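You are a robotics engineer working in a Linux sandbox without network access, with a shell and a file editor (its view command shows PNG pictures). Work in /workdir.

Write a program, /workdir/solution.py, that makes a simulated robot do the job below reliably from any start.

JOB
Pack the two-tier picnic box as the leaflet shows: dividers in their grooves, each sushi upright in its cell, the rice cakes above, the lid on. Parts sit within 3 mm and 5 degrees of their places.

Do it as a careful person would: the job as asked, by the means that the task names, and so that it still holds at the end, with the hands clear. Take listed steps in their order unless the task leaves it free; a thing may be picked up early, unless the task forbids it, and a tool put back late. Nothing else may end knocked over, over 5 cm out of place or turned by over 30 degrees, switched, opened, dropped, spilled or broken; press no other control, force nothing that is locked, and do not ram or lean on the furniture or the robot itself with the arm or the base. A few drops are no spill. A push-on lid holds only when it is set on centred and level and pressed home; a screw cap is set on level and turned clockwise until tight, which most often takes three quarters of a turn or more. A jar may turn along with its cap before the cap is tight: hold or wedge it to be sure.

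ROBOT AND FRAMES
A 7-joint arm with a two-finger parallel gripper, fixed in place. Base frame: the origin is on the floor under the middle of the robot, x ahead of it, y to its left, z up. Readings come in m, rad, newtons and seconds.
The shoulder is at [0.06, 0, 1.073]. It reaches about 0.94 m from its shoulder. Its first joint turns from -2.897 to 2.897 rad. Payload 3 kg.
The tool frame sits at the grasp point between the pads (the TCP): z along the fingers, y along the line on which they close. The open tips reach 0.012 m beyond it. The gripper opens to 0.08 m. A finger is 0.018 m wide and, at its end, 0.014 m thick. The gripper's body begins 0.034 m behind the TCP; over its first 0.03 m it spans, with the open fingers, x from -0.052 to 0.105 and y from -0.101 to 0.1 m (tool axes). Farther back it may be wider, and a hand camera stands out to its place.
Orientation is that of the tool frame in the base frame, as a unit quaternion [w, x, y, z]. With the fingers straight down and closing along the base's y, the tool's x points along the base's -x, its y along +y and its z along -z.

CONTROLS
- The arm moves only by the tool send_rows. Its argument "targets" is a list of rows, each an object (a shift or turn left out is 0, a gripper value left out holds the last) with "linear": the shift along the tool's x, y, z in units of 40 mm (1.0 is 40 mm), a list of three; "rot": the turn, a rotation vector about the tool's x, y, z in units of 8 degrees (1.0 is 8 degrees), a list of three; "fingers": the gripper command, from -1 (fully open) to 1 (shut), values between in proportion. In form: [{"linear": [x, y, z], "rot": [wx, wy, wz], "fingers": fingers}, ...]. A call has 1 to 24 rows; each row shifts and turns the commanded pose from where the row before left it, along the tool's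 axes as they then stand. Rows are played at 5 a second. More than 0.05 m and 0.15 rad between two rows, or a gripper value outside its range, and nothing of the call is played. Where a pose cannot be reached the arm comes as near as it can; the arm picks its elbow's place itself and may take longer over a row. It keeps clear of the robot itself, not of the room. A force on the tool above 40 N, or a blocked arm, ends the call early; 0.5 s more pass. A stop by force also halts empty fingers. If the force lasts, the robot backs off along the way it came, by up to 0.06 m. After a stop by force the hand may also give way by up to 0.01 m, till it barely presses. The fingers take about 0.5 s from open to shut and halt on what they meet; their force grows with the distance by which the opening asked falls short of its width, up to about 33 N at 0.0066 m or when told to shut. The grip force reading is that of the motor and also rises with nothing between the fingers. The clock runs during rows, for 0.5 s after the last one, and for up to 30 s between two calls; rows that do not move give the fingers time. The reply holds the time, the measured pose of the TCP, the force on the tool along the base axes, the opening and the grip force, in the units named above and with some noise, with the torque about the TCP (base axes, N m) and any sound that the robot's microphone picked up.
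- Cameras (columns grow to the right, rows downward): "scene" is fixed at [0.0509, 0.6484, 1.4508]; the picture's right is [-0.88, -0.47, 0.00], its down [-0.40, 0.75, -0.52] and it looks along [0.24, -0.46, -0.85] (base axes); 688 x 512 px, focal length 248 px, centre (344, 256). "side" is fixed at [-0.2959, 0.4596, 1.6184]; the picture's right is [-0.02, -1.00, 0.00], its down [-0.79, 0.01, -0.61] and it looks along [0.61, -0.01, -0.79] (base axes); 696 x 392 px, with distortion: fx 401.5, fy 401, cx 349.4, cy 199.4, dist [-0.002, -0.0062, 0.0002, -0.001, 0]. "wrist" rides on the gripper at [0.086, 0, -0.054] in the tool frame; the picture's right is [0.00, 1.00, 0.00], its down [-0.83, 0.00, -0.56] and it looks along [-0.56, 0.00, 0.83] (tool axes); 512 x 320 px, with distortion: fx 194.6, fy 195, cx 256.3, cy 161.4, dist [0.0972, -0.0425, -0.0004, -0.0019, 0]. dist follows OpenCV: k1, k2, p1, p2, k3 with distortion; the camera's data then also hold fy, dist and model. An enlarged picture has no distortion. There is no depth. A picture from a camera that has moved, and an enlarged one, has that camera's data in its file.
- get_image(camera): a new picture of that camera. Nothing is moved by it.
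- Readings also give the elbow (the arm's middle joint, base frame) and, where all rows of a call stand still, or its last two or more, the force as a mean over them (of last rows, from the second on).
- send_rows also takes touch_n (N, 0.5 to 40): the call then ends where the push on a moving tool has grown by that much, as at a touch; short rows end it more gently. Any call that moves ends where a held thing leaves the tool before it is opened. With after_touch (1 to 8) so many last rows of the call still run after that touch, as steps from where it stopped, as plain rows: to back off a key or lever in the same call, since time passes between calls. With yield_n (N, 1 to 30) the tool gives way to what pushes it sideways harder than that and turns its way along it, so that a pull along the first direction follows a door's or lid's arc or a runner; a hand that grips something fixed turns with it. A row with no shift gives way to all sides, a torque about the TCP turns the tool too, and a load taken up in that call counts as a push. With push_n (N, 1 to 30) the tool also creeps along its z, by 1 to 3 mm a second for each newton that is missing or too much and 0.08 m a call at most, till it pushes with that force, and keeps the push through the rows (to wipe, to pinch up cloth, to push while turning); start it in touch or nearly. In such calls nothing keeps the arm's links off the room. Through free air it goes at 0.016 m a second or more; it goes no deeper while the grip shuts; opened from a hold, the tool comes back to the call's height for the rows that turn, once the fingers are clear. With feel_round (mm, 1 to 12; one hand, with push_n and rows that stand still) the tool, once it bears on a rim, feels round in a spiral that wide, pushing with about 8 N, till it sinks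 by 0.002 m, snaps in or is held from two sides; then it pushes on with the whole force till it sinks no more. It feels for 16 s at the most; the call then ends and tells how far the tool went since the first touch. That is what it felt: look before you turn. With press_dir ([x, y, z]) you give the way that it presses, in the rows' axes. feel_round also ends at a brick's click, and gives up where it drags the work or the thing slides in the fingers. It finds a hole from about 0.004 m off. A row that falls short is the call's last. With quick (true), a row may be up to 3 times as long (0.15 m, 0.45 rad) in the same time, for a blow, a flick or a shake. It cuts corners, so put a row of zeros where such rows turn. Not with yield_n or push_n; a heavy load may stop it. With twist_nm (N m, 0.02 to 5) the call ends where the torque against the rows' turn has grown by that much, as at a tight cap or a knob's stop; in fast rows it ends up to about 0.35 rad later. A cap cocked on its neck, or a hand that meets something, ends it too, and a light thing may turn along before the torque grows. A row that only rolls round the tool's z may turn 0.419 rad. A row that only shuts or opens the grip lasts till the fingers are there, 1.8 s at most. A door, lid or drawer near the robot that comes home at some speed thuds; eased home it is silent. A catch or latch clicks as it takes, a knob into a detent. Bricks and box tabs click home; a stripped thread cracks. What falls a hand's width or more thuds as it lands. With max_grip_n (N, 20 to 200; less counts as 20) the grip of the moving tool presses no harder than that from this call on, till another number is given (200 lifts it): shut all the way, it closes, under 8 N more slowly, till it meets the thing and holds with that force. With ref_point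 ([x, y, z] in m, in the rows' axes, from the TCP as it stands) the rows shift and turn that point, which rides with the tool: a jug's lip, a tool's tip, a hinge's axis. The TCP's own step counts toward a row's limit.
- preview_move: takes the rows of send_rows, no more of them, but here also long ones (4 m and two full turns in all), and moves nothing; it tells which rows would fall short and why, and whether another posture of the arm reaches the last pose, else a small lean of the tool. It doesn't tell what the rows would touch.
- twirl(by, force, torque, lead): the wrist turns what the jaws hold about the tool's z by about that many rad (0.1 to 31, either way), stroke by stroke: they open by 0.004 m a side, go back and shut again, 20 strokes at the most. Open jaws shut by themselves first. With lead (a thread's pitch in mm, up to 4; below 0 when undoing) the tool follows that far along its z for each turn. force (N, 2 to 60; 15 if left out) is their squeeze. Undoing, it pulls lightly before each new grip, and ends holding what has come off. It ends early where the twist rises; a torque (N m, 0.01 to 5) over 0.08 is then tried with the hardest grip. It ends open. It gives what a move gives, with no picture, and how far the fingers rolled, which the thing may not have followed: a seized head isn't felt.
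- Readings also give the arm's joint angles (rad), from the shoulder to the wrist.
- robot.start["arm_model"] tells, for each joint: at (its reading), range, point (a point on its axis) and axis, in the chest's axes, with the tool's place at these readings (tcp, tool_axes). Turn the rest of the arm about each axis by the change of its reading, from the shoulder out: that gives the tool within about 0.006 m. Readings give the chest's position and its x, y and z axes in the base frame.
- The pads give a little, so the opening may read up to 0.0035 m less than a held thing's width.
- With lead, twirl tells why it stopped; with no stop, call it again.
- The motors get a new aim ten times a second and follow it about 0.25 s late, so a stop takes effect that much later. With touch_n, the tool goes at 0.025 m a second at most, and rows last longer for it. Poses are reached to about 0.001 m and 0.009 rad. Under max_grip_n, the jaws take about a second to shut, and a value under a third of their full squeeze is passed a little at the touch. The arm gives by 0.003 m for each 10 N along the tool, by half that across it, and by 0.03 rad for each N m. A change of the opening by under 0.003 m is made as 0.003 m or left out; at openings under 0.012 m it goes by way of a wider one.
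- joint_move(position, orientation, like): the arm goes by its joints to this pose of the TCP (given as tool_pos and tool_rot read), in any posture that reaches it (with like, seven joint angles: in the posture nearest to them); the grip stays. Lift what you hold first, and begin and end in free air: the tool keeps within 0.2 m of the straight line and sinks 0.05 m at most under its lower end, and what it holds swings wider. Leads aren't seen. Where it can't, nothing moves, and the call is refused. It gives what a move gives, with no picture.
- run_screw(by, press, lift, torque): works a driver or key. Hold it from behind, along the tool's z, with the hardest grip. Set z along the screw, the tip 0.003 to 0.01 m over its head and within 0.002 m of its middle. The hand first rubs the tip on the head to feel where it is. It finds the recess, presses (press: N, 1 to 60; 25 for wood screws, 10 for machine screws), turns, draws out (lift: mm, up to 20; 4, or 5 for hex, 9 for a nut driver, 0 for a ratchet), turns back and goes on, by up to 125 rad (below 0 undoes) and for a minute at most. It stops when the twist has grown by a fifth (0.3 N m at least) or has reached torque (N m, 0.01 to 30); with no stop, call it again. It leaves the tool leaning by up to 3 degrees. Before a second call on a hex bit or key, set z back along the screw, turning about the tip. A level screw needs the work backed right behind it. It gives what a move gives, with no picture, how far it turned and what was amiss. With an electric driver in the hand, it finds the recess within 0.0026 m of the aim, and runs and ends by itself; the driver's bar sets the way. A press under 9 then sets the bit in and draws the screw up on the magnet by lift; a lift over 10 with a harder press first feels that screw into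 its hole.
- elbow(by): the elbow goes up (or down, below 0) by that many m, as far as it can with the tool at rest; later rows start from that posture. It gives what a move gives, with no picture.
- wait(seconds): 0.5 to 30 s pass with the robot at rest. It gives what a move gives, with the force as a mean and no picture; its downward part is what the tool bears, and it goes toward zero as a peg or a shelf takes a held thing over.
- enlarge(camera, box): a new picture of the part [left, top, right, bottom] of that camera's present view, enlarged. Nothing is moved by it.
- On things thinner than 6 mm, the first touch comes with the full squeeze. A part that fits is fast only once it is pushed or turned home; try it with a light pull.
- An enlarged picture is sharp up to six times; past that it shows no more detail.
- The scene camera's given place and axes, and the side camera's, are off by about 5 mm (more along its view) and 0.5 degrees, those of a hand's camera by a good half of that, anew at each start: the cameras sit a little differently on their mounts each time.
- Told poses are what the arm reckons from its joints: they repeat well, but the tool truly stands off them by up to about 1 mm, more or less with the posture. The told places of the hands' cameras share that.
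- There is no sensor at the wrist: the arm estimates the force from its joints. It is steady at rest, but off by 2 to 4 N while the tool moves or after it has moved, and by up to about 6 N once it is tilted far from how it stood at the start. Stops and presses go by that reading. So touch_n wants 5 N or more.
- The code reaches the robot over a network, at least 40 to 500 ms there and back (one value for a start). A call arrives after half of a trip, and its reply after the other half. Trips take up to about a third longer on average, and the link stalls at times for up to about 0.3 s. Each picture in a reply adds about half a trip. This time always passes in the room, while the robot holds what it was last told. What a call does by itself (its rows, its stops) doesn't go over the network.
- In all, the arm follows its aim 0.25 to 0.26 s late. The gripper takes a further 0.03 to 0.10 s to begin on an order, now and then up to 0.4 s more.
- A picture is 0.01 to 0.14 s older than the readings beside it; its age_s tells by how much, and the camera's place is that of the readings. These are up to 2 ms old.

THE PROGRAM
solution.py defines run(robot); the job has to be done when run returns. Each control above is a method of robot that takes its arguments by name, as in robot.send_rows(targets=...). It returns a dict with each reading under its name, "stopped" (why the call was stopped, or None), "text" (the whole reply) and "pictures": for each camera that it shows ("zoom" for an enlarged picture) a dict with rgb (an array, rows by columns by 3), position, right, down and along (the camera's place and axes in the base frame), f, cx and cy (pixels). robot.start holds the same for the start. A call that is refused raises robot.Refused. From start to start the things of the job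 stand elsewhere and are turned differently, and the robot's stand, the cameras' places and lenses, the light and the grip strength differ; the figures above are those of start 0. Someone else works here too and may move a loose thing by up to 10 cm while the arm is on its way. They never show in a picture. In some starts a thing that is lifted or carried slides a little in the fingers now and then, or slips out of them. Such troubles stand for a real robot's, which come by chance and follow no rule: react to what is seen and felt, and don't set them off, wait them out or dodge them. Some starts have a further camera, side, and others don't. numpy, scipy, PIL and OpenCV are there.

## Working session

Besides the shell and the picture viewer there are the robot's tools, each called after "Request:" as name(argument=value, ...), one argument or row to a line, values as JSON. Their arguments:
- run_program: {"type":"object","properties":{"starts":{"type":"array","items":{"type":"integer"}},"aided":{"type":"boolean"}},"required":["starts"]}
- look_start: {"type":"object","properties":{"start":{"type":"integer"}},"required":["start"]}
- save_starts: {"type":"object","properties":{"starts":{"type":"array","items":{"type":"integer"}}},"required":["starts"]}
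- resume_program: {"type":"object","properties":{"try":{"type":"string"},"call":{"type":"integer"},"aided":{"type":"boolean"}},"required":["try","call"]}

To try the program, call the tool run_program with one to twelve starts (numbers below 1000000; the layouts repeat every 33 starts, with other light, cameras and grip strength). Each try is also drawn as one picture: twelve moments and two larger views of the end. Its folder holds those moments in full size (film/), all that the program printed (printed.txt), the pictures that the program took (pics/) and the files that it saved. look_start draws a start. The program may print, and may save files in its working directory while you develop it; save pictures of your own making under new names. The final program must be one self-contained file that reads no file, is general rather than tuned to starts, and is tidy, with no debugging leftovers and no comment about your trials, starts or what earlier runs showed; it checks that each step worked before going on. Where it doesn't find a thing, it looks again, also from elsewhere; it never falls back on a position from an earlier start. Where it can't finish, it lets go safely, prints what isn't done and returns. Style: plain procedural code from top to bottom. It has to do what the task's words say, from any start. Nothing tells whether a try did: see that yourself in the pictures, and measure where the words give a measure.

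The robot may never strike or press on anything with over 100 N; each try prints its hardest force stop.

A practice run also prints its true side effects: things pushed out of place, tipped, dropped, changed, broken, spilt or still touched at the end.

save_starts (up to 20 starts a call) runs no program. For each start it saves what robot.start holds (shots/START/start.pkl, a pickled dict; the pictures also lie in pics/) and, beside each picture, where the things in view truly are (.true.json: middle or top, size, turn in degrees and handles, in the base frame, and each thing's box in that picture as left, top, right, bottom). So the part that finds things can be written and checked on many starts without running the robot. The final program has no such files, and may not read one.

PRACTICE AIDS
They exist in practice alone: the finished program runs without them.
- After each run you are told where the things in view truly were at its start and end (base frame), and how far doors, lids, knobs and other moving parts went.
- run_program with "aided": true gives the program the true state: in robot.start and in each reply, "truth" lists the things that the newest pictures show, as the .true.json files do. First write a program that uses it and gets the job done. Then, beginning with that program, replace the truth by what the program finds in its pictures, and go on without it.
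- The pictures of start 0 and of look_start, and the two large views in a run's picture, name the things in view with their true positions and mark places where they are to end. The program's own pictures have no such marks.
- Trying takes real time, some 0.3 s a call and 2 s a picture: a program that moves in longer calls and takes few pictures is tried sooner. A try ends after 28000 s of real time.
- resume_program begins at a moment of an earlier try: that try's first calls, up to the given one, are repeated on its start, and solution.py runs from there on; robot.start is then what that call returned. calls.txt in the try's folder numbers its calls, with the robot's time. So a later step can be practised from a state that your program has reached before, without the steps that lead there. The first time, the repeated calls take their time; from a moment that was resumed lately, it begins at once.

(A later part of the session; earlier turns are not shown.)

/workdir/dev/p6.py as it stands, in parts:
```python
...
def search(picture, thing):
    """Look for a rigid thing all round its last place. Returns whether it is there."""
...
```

Request:
run_program(
  starts=[66,69,71,73,76,77,78,80,81,83,84,85],
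  aided=true,
)

```text
start 66: the program ran to its end; ended at 1187 s after 739 calls; force stops 0; side effects: pb cucumber0 broken; picture: runs/039_start66/film.png
truly, at the start (base frame, m): lower tier middle [0.548, 0.477, 0.767], turned -45.0 degrees; upper tier middle [0.839, 0.325, 0.765], turned -132.0 degrees; picnic box lid middle [0.431, 0.695, 0.754], turned -51.0 degrees; long notched divider middle [0.462, 0.392, 0.756], turned -45.0 degrees; long notched divider middle [0.443, 0.372, 0.756], turned -45.0 degrees; short notched divider middle [0.423, 0.352, 0.756], turned -45.0 degrees; short notched divider middle [0.403, 0.332, 0.756], turned -45.0 degrees; plain divider middle [0.383, 0.313, 0.756], turned -45.0 degrees; salmon sushi middle [0.247, 0.744, 0.754], turned 139.0 degrees; salmon sushi middle [0.061, 0.641, 0.754], turned 1.0 degrees; tuna sushi middle [0.163, 0.491, 0.754], turned -77.0 degrees; tuna sushi middle [0.217, 0.459, 0.754], turned -59.0 degrees; egg sushi middle [0.224, 0.537, 0.764], turned -61.0 degrees; egg sushi middle [0.284, 0.557, 0.764], turned 5.0 degrees; cucumber roll middle [0.238, 0.817, 0.753], turned -75.0 degrees; cucumber roll middle [0.121, 0.552, 0.753], turned -130.0 degrees
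truly, at the end (base frame, m): lower tier middle [0.549, 0.478, 0.767], turned -45.0 degrees; upper tier middle [0.55, 0.478, 0.814], turned 135.0 degrees; picnic box lid middle [0.551, 0.478, 0.85], turned -45.0 degrees; long notched divider middle [0.531, 0.459, 0.762], turned -45.0 degrees; long notched divider middle [0.568, 0.496, 0.762], turned -45.0 degrees; short notched divider middle [0.57, 0.456, 0.762], turned -135.0 degrees; short notched divider middle [0.528, 0.499, 0.762], turned -135.0 degrees; plain divider middle [0.55, 0.479, 0.809], turned -135.0 degrees; salmon sushi middle [0.556, 0.397, 0.764], turned -130.0 degrees; salmon sushi middle [0.543, 0.557, 0.764], turned -139.0 degrees; tuna sushi middle [0.629, 0.472, 0.764], turned -119.0 degrees; tuna sushi middle [0.469, 0.484, 0.764], turned -80.0 degrees; egg sushi middle [0.587, 0.515, 0.764], turned -25.0 degrees; egg sushi middle [0.512, 0.441, 0.764], turned -21.0 degrees; cucumber roll middle [0.592, 0.435, 0.763], turned -154.0 degrees; cucumber roll middle [0.506, 0.519, 0.763], turned -176.0 degrees
Trying again: the tuna piece is not where it was.
Trying again: the tuna piece is not where it was.
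Trying again: the cucumber piece is not in the fingers.

start 69: the program ran to its end; ended at 1124 s after 806 calls; force stops 0; side effects: none; picture: runs/039_start69/film.png
truly, at the start (base frame, m): lower tier middle [0.644, 0.361, 0.767], turned -150.0 degrees; upper tier middle [0.863, 0.152, 0.765], turned 71.0 degrees; picnic box lid middle [0.453, 0.594, 0.754], turned -43.0 degrees; long notched divider middle [0.498, 0.286, 0.756], turned -45.0 degrees; long notched divider middle [0.478, 0.266, 0.756], turned -45.0 degrees; short notched divider middle [0.458, 0.246, 0.756], turned -45.0 degrees; short notched divider middle [0.438, 0.226, 0.756], turned -45.0 degrees; plain divider middle [0.419, 0.206, 0.756], turned -45.0 degrees; salmon sushi middle [0.225, 0.448, 0.764], turned 69.0 degrees; salmon sushi middle [0.143, 0.431, 0.754], turned -42.0 degrees; tuna sushi middle [0.276, 0.664, 0.754], turned 76.0 degrees; tuna sushi middle [0.344, 0.392, 0.764], turned 136.0 degrees; egg sushi middle [0.109, 0.521, 0.754], turned 50.0 degrees; egg sushi middle [0.306, 0.304, 0.754], turned -118.0 degrees; cucumber roll middle [0.173, 0.588, 0.753], turned -148.0 degrees; cucumber roll middle [0.195, 0.364, 0.753], turned 92.0 degrees
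truly, at the end (base frame, m): lower tier middle [0.622, 0.344, 0.767], turned -146.0 degrees; upper tier middle [0.623, 0.344, 0.814], turned 34.0 degrees; picnic box lid middle [0.624, 0.344, 0.85], turned -146.0 degrees; long notched divider middle [0.637, 0.323, 0.762], turned 34.0 degrees; long notched divider middle [0.607, 0.366, 0.762], turned 34.0 degrees; short notched divider middle [0.646, 0.361, 0.762], turned -56.0 degrees; short notched divider middle [0.597, 0.327, 0.762], turned -56.0 degrees; plain divider middle [0.624, 0.343, 0.809], turned -56.0 degrees; salmon sushi middle [0.701, 0.334, 0.764], turned 47.0 degrees; salmon sushi middle [0.542, 0.352, 0.764], turned -119.0 degrees; tuna sushi middle [0.642, 0.421, 0.764], turned 159.0 degrees; tuna sushi middle [0.602, 0.268, 0.764], turned -165.0 degrees; egg sushi middle [0.65, 0.302, 0.764], turned -12.0 degrees; egg sushi middle [0.593, 0.385, 0.764], turned 157.0 degrees; cucumber roll middle [0.67, 0.377, 0.763], turned 27.0 degrees; cucumber roll middle [0.573, 0.309, 0.763], turned 63.0 degrees
Trying again: the lid piece is not where it was.

start 71: the program ran to its end; ended at 1037 s after 687 calls; force stops 0; side effects: none; picture: runs/039_start71/film.png
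truly, at the start (base frame, m): lower tier middle [0.568, 0.377, 0.767], turned -140.0 degrees; upper tier middle [0.835, 0.193, 0.765], turned 69.0 degrees; picnic box lid middle [0.364, 0.567, 0.754], turned -41.0 degrees; long notched divider middle [0.427, 0.286, 0.756], turned -45.0 degrees; long notched divider middle [0.407, 0.266, 0.756], turned -45.0 degrees; short notched divider middle [0.387, 0.246, 0.756], turned -45.0 degrees; short notched divider middle [0.368, 0.226, 0.756], turned -45.0 degrees; plain divider middle [0.348, 0.206, 0.756], turned -45.0 degrees; salmon sushi middle [0.068, 0.699, 0.754], turned -22.0 degrees; salmon sushi middle [0.233, 0.361, 0.764], turned 120.0 degrees; tuna sushi middle [0.23, 0.462, 0.764], turned -79.0 degrees; tuna sushi middle [0.49, 0.487, 0.756], turned -41.0 degrees; egg sushi middle [0.145, 0.381, 0.754], turned -106.0 degrees; egg sushi middle [0.038, 0.637, 0.754], turned 148.0 degrees; cucumber roll middle [0.161, 0.501, 0.763], turned 163.0 degrees; cucumber roll middle [0.12, 0.454, 0.763], turned -83.0 degrees
truly, at the end (base frame, m): lower tier middle [0.569, 0.376, 0.767], turned -141.0 degrees; upper tier middle [0.57, 0.376, 0.814], turned 40.0 degrees; picnic box lid middle [0.569, 0.375, 0.85], turned -140.0 degrees; long notched divider middle [0.553, 0.396, 0.762], turned -140.0 degrees; long notched divider middle [0.586, 0.356, 0.762], turned -140.0 degrees; short notched divider middle [0.547, 0.356, 0.762], turned -51.0 degrees; short notched divider middle [0.592, 0.395, 0.762], turned -50.0 degrees; plain divider middle [0.57, 0.375, 0.809], turned -50.0 degrees; salmon sushi middle [0.49, 0.376, 0.764], turned -78.0 degrees; salmon sushi middle [0.648, 0.374, 0.764], turned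 117.0 degrees; tuna sushi middle [0.582, 0.453, 0.764], turned -39.0 degrees; tuna sushi middle [0.556, 0.296, 0.764], turned 83.0 degrees; egg sushi middle [0.602, 0.335, 0.764], turned 153.0 degrees; egg sushi middle [0.537, 0.415, 0.764], turned 76.0 degrees; cucumber roll middle [0.523, 0.337, 0.763], turned 120.0 degrees; cucumber roll middle [0.614, 0.413, 0.763], turned -92.0 degrees

start 73: the program ran to its end; ended at 1120 s after 724 calls; force stops 0; side effects: none; picture: runs/039_start73/film.png
truly, at the start (base frame, m): lower tier middle [0.654, 0.442, 0.767], turned -45.0 degrees; upper tier middle [0.82, 0.311, 0.765], turned -136.0 degrees; picnic box lid middle [0.484, 0.636, 0.754], turned -36.0 degrees; long notched divider middle [0.569, 0.356, 0.756], turned -45.0 degrees; long notched divider middle [0.549, 0.337, 0.756], turned -45.0 degrees; short notched divider middle [0.529, 0.317, 0.756], turned -45.0 degrees; short notched divider middle [0.509, 0.297, 0.756], turned -45.0 degrees; plain divider middle [0.489, 0.277, 0.756], turned -45.0 degrees; salmon sushi middle [0.385, 0.34, 0.754], turned 30.0 degrees; salmon sushi middle [0.45, 0.44, 0.764], turned 137.0 degrees; tuna sushi middle [0.334, 0.576, 0.764], turned -54.0 degrees; tuna sushi middle [0.26, 0.462, 0.754], turned -111.0 degrees; egg sushi middle [0.281, 0.624, 0.764], turned 103.0 degrees; egg sushi middle [0.225, 0.647, 0.754], turned -136.0 degrees; cucumber roll middle [0.377, 0.762, 0.753], turned -94.0 degrees; cucumber roll middle [0.304, 0.746, 0.753], turned 0.0 degrees
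truly, at the end (base frame, m): lower tier middle [0.654, 0.441, 0.767], turned -46.0 degrees; upper tier middle [0.654, 0.441, 0.814], turned 134.0 degrees; picnic box lid middle [0.655, 0.442, 0.85], turned -46.0 degrees; long notched divider middle [0.636, 0.423, 0.762], turned -46.0 degrees; long notched divider middle [0.673, 0.459, 0.762], turned -46.0 degrees; short notched divider middle [0.676, 0.42, 0.762], turned 44.0 degrees; short notched divider middle [0.634, 0.462, 0.762], turned 44.0 degrees; plain divider middle [0.655, 0.441, 0.809], turned 45.0 degrees; salmon sushi middle [0.648, 0.52, 0.764], turned 135.0 degrees; salmon sushi middle [0.659, 0.36, 0.764], turned -123.0 degrees; tuna sushi middle [0.733, 0.434, 0.764], turned -84.0 degrees; tuna sushi middle [0.574, 0.447, 0.764], turned -72.0 degrees; egg sushi middle [0.69, 0.476, 0.764], turned 117.0 degrees; egg sushi middle [0.616, 0.403, 0.764], turned -103.0 degrees; cucumber roll middle [0.697, 0.397, 0.763], turned -161.0 degrees; cucumber roll middle [0.612, 0.484, 0.763], turned -73.0 degrees
Trying again: the salmon piece is not where it was.

start 76: the program ran to its end; ended at 1206 s after 745 calls; force stops 0; side effects: none; picture: runs/039_start76/film.png
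truly, at the start (base frame, m): lower tier middle [0.587, 0.386, 0.767], turned 134.0 degrees; upper tier middle [0.805, 0.201, 0.765], turned -53.0 degrees; picnic box lid middle [0.417, 0.559, 0.754], turned -47.0 degrees; long notched divider middle [0.498, 0.286, 0.756], turned -45.0 degrees; long notched divider middle [0.478, 0.266, 0.756], turned -45.0 degrees; short notched divider middle [0.458, 0.246, 0.756], turned -45.0 degrees; short notched divider middle [0.438, 0.226, 0.756], turned -45.0 degrees; plain divider middle [0.419, 0.206, 0.756], turned -45.0 degrees; salmon sushi middle [0.385, 0.344, 0.764], turned 50.0 degrees; salmon sushi middle [0.318, 0.686, 0.754], turned 109.0 degrees; tuna sushi middle [0.327, 0.281, 0.754], turned 166.0 degrees; tuna sushi middle [0.072, 0.541, 0.754], turned 116.0 degrees; egg sushi middle [0.379, 0.421, 0.764], turned -59.0 degrees; egg sushi middle [0.161, 0.42, 0.754], turned -110.0 degrees; cucumber roll middle [0.153, 0.571, 0.753], turned 2.0 degrees; cucumber roll middle [0.254, 0.433, 0.763], turned -44.0 degrees
truly, at the end (base frame, m): lower tier middle [0.588, 0.386, 0.767], turned 133.0 degrees; upper tier middle [0.588, 0.386, 0.814], turned -46.0 degrees; picnic box lid middle [0.588, 0.386, 0.85], turned -46.0 degrees; long notched divider middle [0.569, 0.368, 0.762], turned -47.0 degrees; long notched divider middle [0.607, 0.404, 0.762], turned -47.0 degrees; short notched divider middle [0.609, 0.364, 0.762], turned 43.0 degrees; short notched divider middle [0.567, 0.408, 0.762], turned 43.0 degrees; plain divider middle [0.587, 0.386, 0.809], turned 44.0 degrees; salmon sushi middle [0.585, 0.466, 0.764], turned 114.0 degrees; salmon sushi middle [0.591, 0.307, 0.764], turned -50.0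 degrees; tuna sushi middle [0.507, 0.394, 0.764], turned 147.0 degrees; tuna sushi middle [0.666, 0.377, 0.764], turned 73.0 degrees; egg sushi middle [0.55, 0.349, 0.764], turned -72.0 degrees; egg sushi middle [0.627, 0.422, 0.764], turned 123.0 degrees; cucumber roll middle [0.546, 0.43, 0.763], turned -37.0 degrees; cucumber roll middle [0.63, 0.342, 0.763], turned -80.0 degrees
Trying again: the tuna piece is not in the fingers.

start 77: the program ran to its end; ended at 2127 s after 1410 calls; force stops 0; side effects: pb lid on the floor; picture: runs/039_start77/film.png
truly, at the start (base frame, m): lower tier middle [0.619, 0.477, 0.767], turned -45.0 degrees; upper tier middle [0.818, 0.341, 0.765], turned -42.0 degrees; picnic box lid middle [0.47, 0.676, 0.754], turned -40.0 degrees; long notched divider middle [0.533, 0.392, 0.756], turned -45.0 degrees; long notched divider middle [0.513, 0.372, 0.756], turned -45.0 degrees; short notched divider middle [0.494, 0.352, 0.756], turned -45.0 degrees; short notched divider middle [0.474, 0.332, 0.756], turned -45.0 degrees; plain divider middle [0.454, 0.312, 0.756], turned -45.0 degrees; salmon sushi middle [0.144, 0.755, 0.754], turned 171.0 degrees; salmon sushi middle [0.334, 0.805, 0.754], turned 9.0 degrees; tuna sushi middle [0.129, 0.669, 0.754], turned -156.0 degrees; tuna sushi middle [0.231, 0.494, 0.754], turned -133.0 degrees; egg sushi middle [0.258, 0.679, 0.764], turned 99.0 degrees; egg sushi middle [0.417, 0.465, 0.764], turned -146.0 degrees; cucumber roll middle [0.284, 0.559, 0.763], turned 29.0 degrees; cucumber roll middle [0.269, 0.78, 0.753], turned 116.0 degrees
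truly, at the end (base frame, m): lower tier middle [0.617, 0.477, 0.767], turned -45.0 degrees; upper tier middle [0.618, 0.477, 0.814], turned -45.0 degrees; picnic box lid middle [0.471, -0.183, 0.014], turned 157.0 degrees; long notched divider middle [0.599, 0.459, 0.762], turned -45.0 degrees; long notched divider middle [0.635, 0.496, 0.762], turned -45.0 degrees; short notched divider middle [0.638, 0.457, 0.762], turned -135.0 degrees; short notched divider middle [0.596, 0.499, 0.762], turned -135.0 degrees; plain divider middle [0.619, 0.477, 0.809], turned -135.0 degrees; salmon sushi middle [0.612, 0.558, 0.764], turned -154.0 degrees; salmon sushi middle [0.622, 0.397, 0.764], turned -152.0 degrees; tuna sushi middle [0.695, 0.472, 0.764], turned 163.0 degrees; tuna sushi middle [0.538, 0.483, 0.764], turned -138.0 degrees; egg sushi middle [0.579, 0.441, 0.764], turned 69.0 degrees; egg sushi middle [0.655, 0.514, 0.764], turned -123.0 degrees; cucumber roll middle [0.575, 0.518, 0.763], turned -3.0 degrees; cucumber roll middle [0.658, 0.435, 0.763], turned 43.0 degrees
Trying again: the upper piece does not go into its place.
Trying again: the upper piece does not go into its place.
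Trying again: the upper piece does not go into its place.
Trying again: the upper piece does not go into its place.
Trying again: the upper piece does not go into its place.
Trying again: the upper piece does not go into its place.
Trying again: the upper piece does not go into its place.
Trying again: the upper piece is not in the fingers.
Trying again: the pink piece is not in the fingers.
Trying again: the lid piece is not in the fingers.
Trying again: the lid piece is not in the fingers.
Stopped: the lid piece is not to be found. Not done: lid.

start 78: the program ran to its end; ended at 1083 s after 700 calls; force stops 0; side effects: none; picture: runs/039_start78/film.png
truly, at the start (base frame, m): lower tier middle [0.65, 0.415, 0.767], turned -128.0 degrees; upper tier middle [0.853, 0.23, 0.765], turned -25.0 degrees; picnic box lid middle [0.425, 0.629, 0.754], turned 40.0 degrees; long notched divider middle [0.533, 0.321, 0.756], turned -45.0 degrees; long notched divider middle [0.513, 0.301, 0.756], turned -45.0 degrees; short notched divider middle [0.494, 0.281, 0.756], turned -45.0 degrees; short notched divider middle [0.474, 0.262, 0.756], turned -45.0 degrees; plain divider middle [0.454, 0.242, 0.756], turned -45.0 degrees; salmon sushi middle [0.19, 0.579, 0.758], turned 43.0 degrees; salmon sushi middle [0.171, 0.484, 0.754], turned 117.0 degrees; tuna sushi middle [0.15, 0.616, 0.754], turned 165.0 degrees; tuna sushi middle [0.533, 0.519, 0.754], turned -54.0 degrees; egg sushi middle [0.349, 0.762, 0.754], turned -165.0 degrees; egg sushi middle [0.367, 0.346, 0.764], turned -170.0 degrees; cucumber roll middle [0.332, 0.416, 0.763], turned -101.0 degrees; cucumber roll middle [0.256, 0.46, 0.763], turned 84.0 degrees
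truly, at the end (base frame, m): lower tier middle [0.65, 0.416, 0.767], turned -128.0 degrees; upper tier middle [0.651, 0.416, 0.814], turned 52.0 degrees; picnic box lid middle [0.651, 0.417, 0.85], turned -128.0 degrees; long notched divider middle [0.629, 0.432, 0.762], turned 52.0 degrees; long notched divider middle [0.671, 0.4, 0.762], turned 52.0 degrees; short notched divider middle [0.632, 0.392, 0.762], turned -38.0 degrees; short notched divider middle [0.669, 0.44, 0.762], turned -38.0 degrees; plain divider middle [0.652, 0.416, 0.809], turned -38.0 degrees; salmon sushi middle [0.571, 0.4, 0.764], turned 30.0 degrees; salmon sushi middle [0.728, 0.432, 0.764], turned 114.0 degrees; tuna sushi middle [0.647, 0.495, 0.764], turned 173.0 degrees; tuna sushi middle [0.655, 0.337, 0.764], turned 83.0 degrees; egg sushi middle [0.609, 0.448, 0.764], turned 107.0 degrees; egg sushi middle [0.692, 0.384, 0.764], turned 174.0 degrees; cucumber roll middle [0.614, 0.368, 0.763], turned 152.0 degrees; cucumber roll middle [0.687, 0.462, 0.763], turned 74.0 degrees

start 80: the program ran to its end; ended at 1325 s after 770 calls; force stops 0; side effects: none; picture: runs/039_start80/film.png
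truly, at the start (base frame, m): lower tier middle [0.664, 0.482, 0.767], turned -62.0 degrees; upper tier middle [0.883, 0.285, 0.765], turned 130.0 degrees; picnic box lid middle [0.423, 0.748, 0.754], turned -49.0 degrees; long notched divider middle [0.533, 0.392, 0.756], turned -45.0 degrees; long notched divider middle [0.513, 0.372, 0.756], turned -45.0 degrees; short notched divider middle [0.494, 0.352, 0.756], turned -45.0 degrees; short notched divider middle [0.474, 0.332, 0.756], turned -45.0 degrees; plain divider middle [0.454, 0.312, 0.756], turned -45.0 degrees; salmon sushi middle [0.147, 0.63, 0.754], turned -137.0 degrees; salmon sushi middle [0.302, 0.603, 0.764], turned -63.0 degrees; tuna sushi middle [0.332, 0.39, 0.754], turned -40.0 degrees; tuna sushi middle [0.238, 0.464, 0.754], turned -104.0 degrees; egg sushi middle [0.436, 0.481, 0.764], turned -70.0 degrees; egg sushi middle [0.541, 0.624, 0.754], turned -19.0 degrees; cucumber roll middle [0.17, 0.698, 0.753], turned 1.0 degrees; cucumber roll middle [0.449, 0.566, 0.753], turned 133.0 degrees
truly, at the end (base frame, m): lower tier middle [0.639, 0.459, 0.767], turned -62.0 degrees; upper tier middle [0.639, 0.458, 0.814], turned 118.0 degrees; picnic box lid middle [0.639, 0.458, 0.85], turned -62.0 degrees; long notched divider middle [0.616, 0.447, 0.762], turned -62.0 degrees; long notched divider middle [0.662, 0.471, 0.762], turned -62.0 degrees; short notched divider middle [0.653, 0.433, 0.762], turned 28.0 degrees; short notched divider middle [0.625, 0.486, 0.762], turned 28.0 degrees; plain divider middle [0.639, 0.458, 0.809], turned 28.0 degrees; salmon sushi middle [0.658, 0.537, 0.764], turned 132.0 degrees; salmon sushi middle [0.62, 0.381, 0.764], turned 7.0 degrees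; tuna sushi middle [0.566, 0.488, 0.764], turned -18.0 degrees; tuna sushi middle [0.713, 0.431, 0.764], turned -114.0 degrees; egg sushi middle [0.685, 0.485, 0.764], turned -161.0 degrees; egg sushi middle [0.594, 0.435, 0.764], turned -6.0 degrees; cucumber roll middle [0.667, 0.406, 0.763], turned -45.0 degrees; cucumber roll middle [0.612, 0.512, 0.763], turned -172.0 degrees
Trying again: the short piece is not where it was.

start 81: the program ran to its end; ended at 1280 s after 778 calls; force stops 0; side effects: pb salmon0 broken; picture: runs/039_start81/film.png
truly, at the start (base frame, m): lower tier middle [0.69, 0.336, 0.767], turned -45.0 degrees; upper tier middle [0.913, 0.162, 0.765], turned -39.0 degrees; picnic box lid middle [0.539, 0.541, 0.754], turned -138.0 degrees; long notched divider middle [0.605, 0.249, 0.756], turned -45.0 degrees; long notched divider middle [0.584, 0.23, 0.756], turned -45.0 degrees; short notched divider middle [0.564, 0.211, 0.756], turned -45.0 degrees; short notched divider middle [0.545, 0.191, 0.756], turned -45.0 degrees; plain divider middle [0.525, 0.171, 0.756], turned -45.0 degrees; salmon sushi middle [0.443, 0.414, 0.764], turned -172.0 degrees; salmon sushi middle [0.335, 0.589, 0.754], turned 105.0 degrees; tuna sushi middle [0.446, 0.328, 0.764], turned 122.0 degrees; tuna sushi middle [0.62, 0.111, 0.754], turned -43.0 degrees; egg sushi middle [0.262, 0.508, 0.758], turned 6.0 degrees; egg sushi middle [0.335, 0.423, 0.764], turned -62.0 degrees; cucumber roll middle [0.452, 0.643, 0.753], turned -103.0 degrees; cucumber roll middle [0.431, 0.256, 0.758], turned -124.0 degrees
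truly, at the end (base frame, m): lower tier middle [0.689, 0.334, 0.767], turned -45.0 degrees; upper tier middle [0.689, 0.333, 0.814], turned -46.0 degrees; picnic box lid middle [0.688, 0.333, 0.85], turned 134.0 degrees; long notched divider middle [0.671, 0.316, 0.762], turned -45.0 degrees; long notched divider middle [0.708, 0.352, 0.762], turned -45.0 degrees; short notched divider middle [0.71, 0.312, 0.762], turned 45.0 degrees; short notched divider middle [0.668, 0.356, 0.762], turned 44.0 degrees; plain divider middle [0.69, 0.333, 0.809], turned 44.0 degrees; salmon sushi middle [0.685, 0.414, 0.764], turned 111.0 degrees; salmon sushi middle [0.695, 0.254, 0.764], turned -49.0 degrees; tuna sushi middle [0.611, 0.341, 0.764], turned 161.0 degrees; tuna sushi middle [0.767, 0.328, 0.764], turned -36.0 degrees; egg sushi middle [0.652, 0.297, 0.764], turned 8.0 degrees; egg sushi middle [0.726, 0.37, 0.764], turned -27.0 degrees; cucumber roll middle [0.732, 0.291, 0.763], turned -134.0 degrees; cucumber roll middle [0.647, 0.375, 0.763], turned -160.0 degrees
Trying again: the upper piece is not where it was.
Trying again: the upper piece is not where it was.

start 83: the program ran to its end; ended at 991 s after 682 calls; force stops 0; side effects: none; picture: runs/039_start83/film.png
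truly, at the start (base frame, m): lower tier middle [0.775, -0.15, 0.767], turned -90.0 degrees; upper tier middle [0.799, -0.414, 0.765], turned -86.0 degrees; picnic box lid middle [0.79, 0.1, 0.754], turned -92.0 degrees; long notched divider middle [0.654, -0.15, 0.756], turned -90.0 degrees; long notched divider middle [0.626, -0.15, 0.756], turned -90.0 degrees; short notched divider middle [0.598, -0.15, 0.756], turned -90.0 degrees; short notched divider middle [0.57, -0.15, 0.756], turned -90.0 degrees; plain divider middle [0.542, -0.15, 0.756], turned -90.0 degrees; salmon sushi middle [0.513, 0.035, 0.754], turned -62.0 degrees; salmon sushi middle [0.496, 0.157, 0.754], turned 139.0 degrees; tuna sushi middle [0.662, 0.158, 0.764], turned -77.0 degrees; tuna sushi middle [0.607, -0.018, 0.764], turned -57.0 degrees; egg sushi middle [0.894, 0.242, 0.754], turned 112.0 degrees; egg sushi middle [0.591, 0.24, 0.764], turned 41.0 degrees; cucumber roll middle [0.578, 0.319, 0.753], turned -106.0 degrees; cucumber roll middle [0.694, 0.301, 0.753], turned -85.0 degrees
truly, at the end (base frame, m): lower tier middle [0.776, -0.15, 0.767], turned -90.0 degrees; upper tier middle [0.777, -0.149, 0.814], turned -90.0 degrees; picnic box lid middle [0.777, -0.15, 0.85], turned -90.0 degrees; long notched divider middle [0.75, -0.15, 0.762], turned -90.0 degrees; long notched divider middle [0.802, -0.15, 0.762], turned -90.0 degrees; short notched divider middle [0.775, -0.18, 0.762], turned 0.0 degrees; short notched divider middle [0.776, -0.12, 0.762], turned 0.0 degrees; plain divider middle [0.777, -0.149, 0.809], turned 0.0 degrees; salmon sushi middle [0.827, -0.09, 0.764], turned 45.0 degrees; salmon sushi middle [0.724, -0.21, 0.764], turned -119.0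 degrees; tuna sushi middle [0.828, -0.21, 0.764], turned -103.0 degrees; tuna sushi middle [0.723, -0.091, 0.764], turned -14.0 degrees; egg sushi middle [0.724, -0.15, 0.764], turned -43.0 degrees; egg sushi middle [0.827, -0.149, 0.764], turned -89.0 degrees; cucumber roll middle [0.776, -0.091, 0.763], turned -145.0 degrees; cucumber roll middle [0.777, -0.21, 0.763], turned -129.0 degrees

start 84: the program ran to its end; ended at 86 s after 30 calls; force stops 0; side effects: none; picture: runs/039_start84/film.png
truly, at the start (base frame, m): lower tier middle [0.693, 0.408, 0.767], turned -54.0 degrees; upper tier middle [0.853, 0.219, 0.765], turned -56.0 degrees; picnic box lid middle [0.519, 0.568, 0.754], turned -120.0 degrees; long notched divider middle [0.569, 0.286, 0.756], turned -45.0 degrees; long notched divider middle [0.549, 0.266, 0.756], turned -45.0 degrees; short notched divider middle [0.529, 0.246, 0.756], turned -45.0 degrees; short notched divider middle [0.509, 0.226, 0.756], turned -45.0 degrees; plain divider middle [0.489, 0.206, 0.756], turned -45.0 degrees; salmon sushi middle [0.196, 0.492, 0.758], turned 137.0 degrees; salmon sushi middle [0.33, 0.344, 0.754], turned 141.0 degrees; tuna sushi middle [0.33, 0.464, 0.764], turned 39.0 degrees; tuna sushi middle [0.409, 0.316, 0.764], turned 80.0 degrees; egg sushi middle [0.227, 0.424, 0.754], turned 161.0 degrees; egg sushi middle [0.598, 0.314, 0.756], turned 60.0 degrees; cucumber roll middle [0.448, 0.37, 0.763], turned -58.0 degrees; cucumber roll middle [0.332, 0.694, 0.753], turned -93.0 degrees
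truly, at the end (base frame, m): lower tier middle [0.693, 0.408, 0.767], turned -54.0 degrees; upper tier middle [0.853, 0.219, 0.765], turned -56.0 degrees; picnic box lid middle [0.519, 0.568, 0.754], turned -120.0 degrees; long notched divider middle [0.569, 0.286, 0.756], turned -45.0 degrees; long notched divider middle [0.549, 0.266, 0.756], turned -45.0 degrees; short notched divider middle [0.529, 0.246, 0.756], turned -45.0 degrees; short notched divider middle [0.509, 0.226, 0.756], turned -45.0 degrees; plain divider middle [0.489, 0.206, 0.756], turned -45.0 degrees; salmon sushi middle [0.196, 0.492, 0.758], turned 137.0 degrees; salmon sushi middle [0.33, 0.344, 0.754], turned 141.0 degrees; tuna sushi middle [0.33, 0.464, 0.764], turned 39.0 degrees; tuna sushi middle [0.409, 0.316, 0.764], turned 80.0 degrees; egg sushi middle [0.227, 0.424, 0.754], turned 161.0 degrees; egg sushi middle [0.598, 0.314, 0.756], turned 60.0 degrees; cucumber roll middle [0.448, 0.37, 0.763], turned -58.0 degrees; cucumber roll middle [0.332, 0.694, 0.753], turned -93.0 degrees
Trying again: the lower tier cannot be brought within reach.
Trying again: the lower tier cannot be brought within reach.
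Trying again: the lower tier cannot be brought within reach.
Trying again: the lower tier cannot be brought within reach.
Trying again: the lower tier cannot be brought within reach.
Trying again: the lower tier cannot be brought within reach.
Trying again: the lower tier cannot be brought within reach.
Trying again: the lower tier cannot be brought within reach.
Trying again: the lower tier cannot be brought within reach.
Trying again: the lower tier cannot be brought within reach.
Trying again: the lower tier cannot be brought within reach.
Trying again: the lower tier cannot be brought within reach.
Trying again: the lower tier cannot be brought within reach.
Trying again: the lower tier cannot be brought within reach.
Trying again: the lower tier cannot be brought within reach.
Trying again: the lower tier cannot be brought within reach.
Trying again: the lower tier cannot be brought within reach.
Trying again: the lower tier cannot be brought within reach.
Trying again: the lower tier cannot be brought within reach.
Trying again: the lower tier cannot be brought within reach.
Stopped: no headway is made. Not done: long, long, short, short, tuna, tuna, salmon, salmon, plum, cucumber, cucumber, egg, egg, upper, plain, pink, pink, green, green, lid.

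start 85: the program ran to its end; ended at 2445 s after 1237 calls; force stops 0; side effects: pb lid on the floor; picture: runs/039_start85/film.png
truly, at the start (base frame, m): lower tier middle [0.619, 0.521, 0.767], turned 136.0 degrees; upper tier middle [0.801, 0.329, 0.765], turned 47.0 degrees; picnic box lid middle [0.439, 0.719, 0.754], turned -126.0 degrees; long notched divider middle [0.533, 0.392, 0.756], turned -45.0 degrees; long notched divider middle [0.513, 0.372, 0.756], turned -45.0 degrees; short notched divider middle [0.494, 0.352, 0.756], turned -45.0 degrees; short notched divider middle [0.474, 0.332, 0.756], turned -45.0 degrees; plain divider middle [0.454, 0.313, 0.756], turned -45.0 degrees; salmon sushi middle [0.387, 0.385, 0.758], turned 40.0 degrees; salmon sushi middle [0.199, 0.532, 0.754], turned -134.0 degrees; tuna sushi middle [0.319, 0.401, 0.754], turned -34.0 degrees; tuna sushi middle [0.372, 0.55, 0.764], turned 145.0 degrees; egg sushi middle [0.147, 0.576, 0.754], turned 107.0 degrees; egg sushi middle [0.301, 0.497, 0.764], turned -109.0 degrees; cucumber roll middle [0.392, 0.461, 0.763], turned -47.0 degrees; cucumber roll middle [0.138, 0.657, 0.753], turned 177.0 degrees
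truly, at the end (base frame, m): lower tier middle [0.601, 0.503, 0.767], turned 131.0 degrees; upper tier middle [0.603, 0.503, 0.814], turned 131.0 degrees; picnic box lid middle [0.426, 0.671, 0.014], turned 44.0 degrees; long notched divider middle [0.582, 0.486, 0.762], turned -49.0 degrees; long notched divider middle [0.621, 0.52, 0.762], turned -49.0 degrees; short notched divider middle [0.621, 0.481, 0.762], turned -139.0 degrees; short notched divider middle [0.582, 0.526, 0.762], turned -139.0 degrees; plain divider middle [0.603, 0.503, 0.809], turned -139.0 degrees; salmon sushi middle [0.601, 0.583, 0.764], turned 166.0 degrees; salmon sushi middle [0.602, 0.423, 0.764], turned -51.0 degrees; tuna sushi middle [0.523, 0.515, 0.764], turned -27.0 degrees; tuna sushi middle [0.68, 0.492, 0.764], turned 135.0 degrees; egg sushi middle [0.563, 0.469, 0.764], turned 139.0 degrees; egg sushi middle [0.639, 0.536, 0.764], turned -84.0 degrees; cucumber roll middle [0.561, 0.549, 0.763], turned -119.0 degrees; cucumber roll middle [0.64, 0.458, 0.763], turned 132.0 degrees
Trying again: the upper tier is not where it was.
Trying again: the upper tier is not where it was.
Trying again: the lid piece is not in the fingers.
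Stopped: the lid piece is not to be found. Not done: lid.
```

```bash
cd /workdir && python3 dev/sm.py -q 039_start66 039_start69 039_start73 039_start76 039_start77 039_start80 039_start81 039_start85 | cut -c1-700; for s in 66 81; do grep -h "close_softly ->" runs/039_start$s/log.txt | awk '{printf "%s %s/%s | ", $3,$(NF-2),$(NF-1)}'; echo; done
```

```text
## 039_start66
c180 p58 tuna !!c189 tuna is not where it was;
c189 p62 tuna !!c191 tuna is not where it was;
c357 p108 cucumber !!c376 cucumber is not in fingers; <p118 cucumber t0 table z11>
c709 p203 lid !! END real 1419 cpu 30
## 039_start69
c716 p201 lid !!c722 lid is not where it was;
c722 p204 lid drag !! END real 1443 cpu 36
## 039_start73
c250 p77 salmon !!c252 salmon is not where it was;
c693 p196 lid !! END real 1368 cpu 31
## 039_start76
c170 p56 tuna !!c191 tuna is not in fingers; <p66 tuna t0 table z12>
c716 p203 lid !! END real 1448 cpu 31
## 039_start77
c454 p130 upper !!c532 upper does not go into its place; put_away !!c585 upper does not go into its place; put_away !!c638 upper does not go into its place; put_away !!c691 upper does not go into its place; put_away !!c744 upper does not go into its place; put_away !!c796 upper does not go into its place; put_away !!c844 upper does not go into its place; put_away !!c881 upper is not in fingers; <p238 upper t0 table z23>
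c986 p263 pink !!c1006 pink is not in fingers; <p273 pink t0 table z23>
c1125 p302 lid !!c1168 lid is not in fingers; <p326 lid t5 table z19> put_away
c1195 p328 lid !!c1309 lid is not in fingers; bad.11 bad.12 bad.13 bad.15 give_up !! END real 2890 cpu 77
## 039_start80
c116 p42 short !!c120 short is not where it was;
c726 p207 lid drag !! END real 1578 cpu 33
## 039_start81
c471 p138 egg restage put_away
c544 p155 upper !!c550 upper is not where it was;
c550 p158 upper !!c555 upper is not where it was;
c750 p215 lid !! END real 1538 cpu 34
## 039_start85
c703 p197 lid !!c822 upper tier is not where it was; put_away bad.38 <p260 upper t0 tier[0 0 72]>
c861 p268 lid !!c983 upper tier is not where it was; put_away bad.27 <p331 upper t0 tier[0 0 72]>
c1022 p339 lid !!c1123 lid is not in fingers; bad.11 bad.10 bad.17 bad.13 bad.11 bad.10 give_up !! END real 3072 cpu 101
c158 30.4/1.6 | c207 30.1/1.9 | c241 30.4/1.4 | c275 30.4/1.5 | c307 30.4/1.8 | c342 30.4/1.8 | c374 31.6/0.3 | c409 31.0/0.6 | c444 30.4/2.3 | c483 30.4/1.5 | c584 41.2/1.0 | c617 40.3/1.7 | p189] 41.2/0.8 | p198] 40.3/1.6 | 
c169 32.0/0.2 | c210 32.0/0.1 | c257 31.0/0.5 | c300 32.0/0.6 | c339 30.2/1.4 | c370 32.0/0.2 | c402 31.7/0.5 | c446 31.3/0.7 | c489 32.0/1.1 | c519 31.7/0.5 | p181] 41.4/1.0 | p190] 41.4/0.6 | p199] 41.4/0.9 | p208] 41.4/0.6 | 
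```

```bash
cd /workdir && awk '/c3[5-9][0-9] p/' runs/039_start66/log.txt | cut -c1-190 | grep -v TROUBLE | head -24; sed -n 368,378p runs/039_start66/calls.txt | cut -c1-260; grep -il "crack\|broke\|dent" runs/039_start{66,81}/*.txt; grep SOUND runs/039_start{66,81}/log.txt | head
```

```text
[ 571.1 c351 p106]    let_go cucumber rel lower [-60.   -1.   16.3] y-164.2 t0.2 F[0.7 0.9 2.3] open 30.4 sq 1.3
[ 577.7 c356 p107]    fit refit lower share 0.99 d[-0.   0.9 -0. ] r[ 0.  -0.   0.2] ERR[ 2.1 -0.5 -0.6] tilt0 dyaw0.2
[ 577.7 c357 p108]    fit inspect cucumber share 0.81 d[-0.1 -0.3 -0. ] r[-0.  0.  0.] ERR[ 1.7 -0.3  0.2] tilt0
[ 577.7 c357 p108]   inspect -> [ 0.1 -1.3 -0. ] y44.8 t0.0 share 0.81 (0.1s)
[ 577.7 c357 p108]  pack ==================== ('cucumber', 'lower', 60, 0, 8, 0)
[ 589.7 c363 p111]    fit_food -> cucumber 0.98 [239.  817.1 738.6] y-0.0 t0.0 ERR[ 1.   0.1 -0.6] tilt0 (0.1s)
[ 589.7 c363 p111]   plan -> 4.2 lean 18 at [ 2.5  0.  27.6] worldlean 18 (0.2s)
[ 592.7 c365 p112]    fit pick cucumber share 1.00 d[-0.  0. -0.] r[-0. -0. -0.] ERR[ 1.   0.1 -0.6] tilt0
[ 592.7 c365 p112]    fit pick cucumber share 0.94 d[-0.   0.  -0.1] r[-0. -0.  0.] ERR[ 1.   0.1 -0.6] tilt0
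[ 599.5 c370 p112]     STOP send_rows 1 {} stopped in row 1: the held thing left the tool; the commanded pose is now the measured one F [2.5 1.3 2.4]
[ 604.5 c374 p112]    close_softly -> 31.6 0.3 (0.0s)
[ 606.3 c376 p113]    fit check_grip cucumber share 0.00 d[1.  0.  1.3] r[-0.   0.8  0. ] ERR[ 1.7  1.  36. ] tilt0
[ 606.3 c376 p113]    drop_held cucumber
[ 621.3 c383 p116]   locate -> cucumber 0.23 [236.8 817.1 739.9] y-103.3 t5.5 ERR[0.  0.7 0.7] tilt0 (1.1s)
[ 631.4 c387 p118]   fit_food -> cucumber 0.85 [239.4 816.5 738.5] y0.0 t0.0 ERR[ 1.4  0.5 -0.7] tilt0 (0.8s)
[ 631.4 c387 p118]  seek -> cucumber t0 table z11 (2.2s)
[ 631.4 c387 p118]  landed -> False (0.0s)
[ 631.4 c387 p118]  pack ==================== ('cucumber', 'lower', 60, 0, 8, 0)
[ 642.7 c394 p121]    fit_food -> cucumber 0.83 [238.2 818.3 739. ] y1.0 t4.6 ERR[ 0.8  1.5 -0.2] tilt0 (0.8s)
[ 642.7 c394 p121]   plan -> 4.1 lean 18 at [-2.5  0.  27.6] worldlean 20 (0.2s)
[ 646.4 c396 p122]    fit pick cucumber share 0.72 d[ 0. -0.  0.] r[-0.  0. -0.] ERR[ 0.8  1.5 -0.2] tilt0
[ 646.4 c396 p122]    fit pick cucumber share 0.69 d[0.  0.  0.2] r[-0. -0. -0.] ERR[ 0.8  1.5 -0. ] tilt0
368 597.4 s send_rows
369 598.4 s send_rows
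370 599.5 s send_rows
371 600.8 s wait
372 602.0 s wait
373 603.3 s wait
374 604.5 s wait
375 606.3 s send_rows
376 606.5 s enlarge
377 610.0 s send_rows
378 610.2 s get_image
```

```bash
cd /workdir && cat > tmp/t41.py <<'E'
import re,sys
for s in sys.argv[1:]:
    L=open(f'/workdir/runs/{s}/log.txt').read().split('\n'); C=[l.split() for l in open(f'/workdir/runs/{s}/calls.txt') if l[0].isdigit()]
    name={int(c[0]):c[3] for c in C if len(c)>3}; T={int(c[0]):float(c[1]) for c in C if len(c)>3}; out=''; stops=set()
    for l in L:
        m=re.search(r'c(\d+) p',l)
        if not m: continue
        c=int(m.group(1))
        if 'pack ==' in l: kind=l.split("'")[1]
        if 'left the tool' in l: stops.add(c)
        if 'close_softly ->' in l:
            o,f=l.split()[-3:-1]; k=c; marks=''
            while name.get(k)=='wait':
                k-=4; marks=('S' if k in stops else '-')+marks; k-=2
            out+=f"{kind[:2]}{marks}{o}/{f} "
    print(s[-2:],out)
E
python3 tmp/t41.py $(ls runs | grep 039_)
```

```text
66 tu-30.4/1.6 tuS30.1/1.9 sa-30.4/1.4 saS30.4/1.5 pl-30.4/1.8 cuS30.4/1.8 cuS31.6/0.3 cu--31.0/0.6 egS30.4/2.3 egS30.4/1.5 piS41.2/1.0 piS40.3/1.7 grS41.2/0.8 grS40.3/1.6 
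69 tu-31.0/1.2 tuS31.0/1.1 saS30.7/1.3 saS31.0/1.8 plS31.9/1.2 cu-32.4/1.7 cuS32.2/1.3 egS31.9/0.7 egS31.0/1.3 pi-41.3/0.3 pi-41.3/0.6 gr-41.3/0.7 gr-41.3/0.5 
71 tu-31.8/0.9 tuS31.8/0.1 sa-31.6/1.1 sa-32.0/0.1 pl-31.8/1.5 cu-31.8/1.2 cu-31.8/0.7 egS31.6/0.5 egS31.6/0.5 pi-41.1/0.6 pi-41.3/1.1 gr-41.3/0.7 gr-41.3/1.2 
73 tuS32.0/0.3 tu-30.6/1.9 saS30.7/1.1 saS31.4/0.6 pl-30.6/1.5 cuS31.7/0.9 cu-30.2/1.2 eg-30.6/1.9 eg--30.7/0.9 piS40.3/1.2 pi-41.3/1.0 gr-41.3/0.5 gr-41.3/1.0 
76 tu-32.9/2.3 tu-31.9/1.0 tu-31.9/0.7 saS30.8/1.4 saS31.5/1.0 pl-31.9/0.8 cu-31.4/0.4 cuS32.1/1.0 eg-31.9/0.5 eg-31.7/0.6 pi-41.2/0.9 pi-41.2/1.1 gr-41.4/1.0 gr-41.2/1.2 
77 tuS30.9/1.0 tuS30.7/1.0 saS30.8/1.4 saS31.0/1.7 pl-31.5/0.5 cuS32.1/1.1 cuS30.7/1.1 egS32.0/1.3 egS30.8/1.5 pi-41.3/0.9 pi-41.4/1.1 pi-41.4/0.7 gr-41.4/1.4 gr-41.3/0.8 
78 tuS30.9/1.5 tuS30.3/1.4 saS30.3/1.8 sa-30.3/2.2 saS31.3/0.4 pl-30.3/1.6 cuS30.6/1.8 cu-30.3/1.5 eg-30.3/1.5 eg-32.0/0.4 piS40.5/1.4 pi-41.1/1.1 gr-41.1/0.6 gr-41.1/1.1 
80 tu-30.7/1.5 tuS30.7/1.1 sa-32.0/0.9 sa-32.0/1.4 plS30.7/0.9 cu-31.7/0.3 cu-32.0/0.9 egS30.7/1.4 egS30.7/1.8 pi-41.0/0.4 pi-41.3/1.1 grS40.6/1.0 grS40.6/0.5 
81 tuS32.0/0.2 tuS32.0/0.1 sa--31.0/0.5 sa-32.0/0.6 pl-30.2/1.4 cuS32.0/0.2 cu-31.7/0.5 egS31.3/0.7 egS32.0/1.1 egS31.7/0.5 pi-41.4/1.0 pi-41.4/0.6 gr-41.4/0.9 gr-41.4/0.6 
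83 tu-31.6/0.5 tuS31.9/0.8 sa-31.5/1.0 saS31.7/1.2 plS31.9/0.8 cu-31.5/1.0 cu-32.1/1.1 eg-31.9/0.7 eg-30.6/0.7 pi-41.3/0.3 pi-41.3/1.2 gr-41.3/0.6 gr-41.3/1.1 
84 
85 tu-30.2/1.8 tuS31.9/0.3 sa-30.2/1.8 sa-32.1/1.6 pl-31.9/0.9 cu-30.4/1.7 cuS-31.5/0.2 egS30.3/1.7 eg-30.4/1.6 pi-41.2/0.7 pi-41.2/0.9 grS41.3/1.2 grS41.2/0.8 
```

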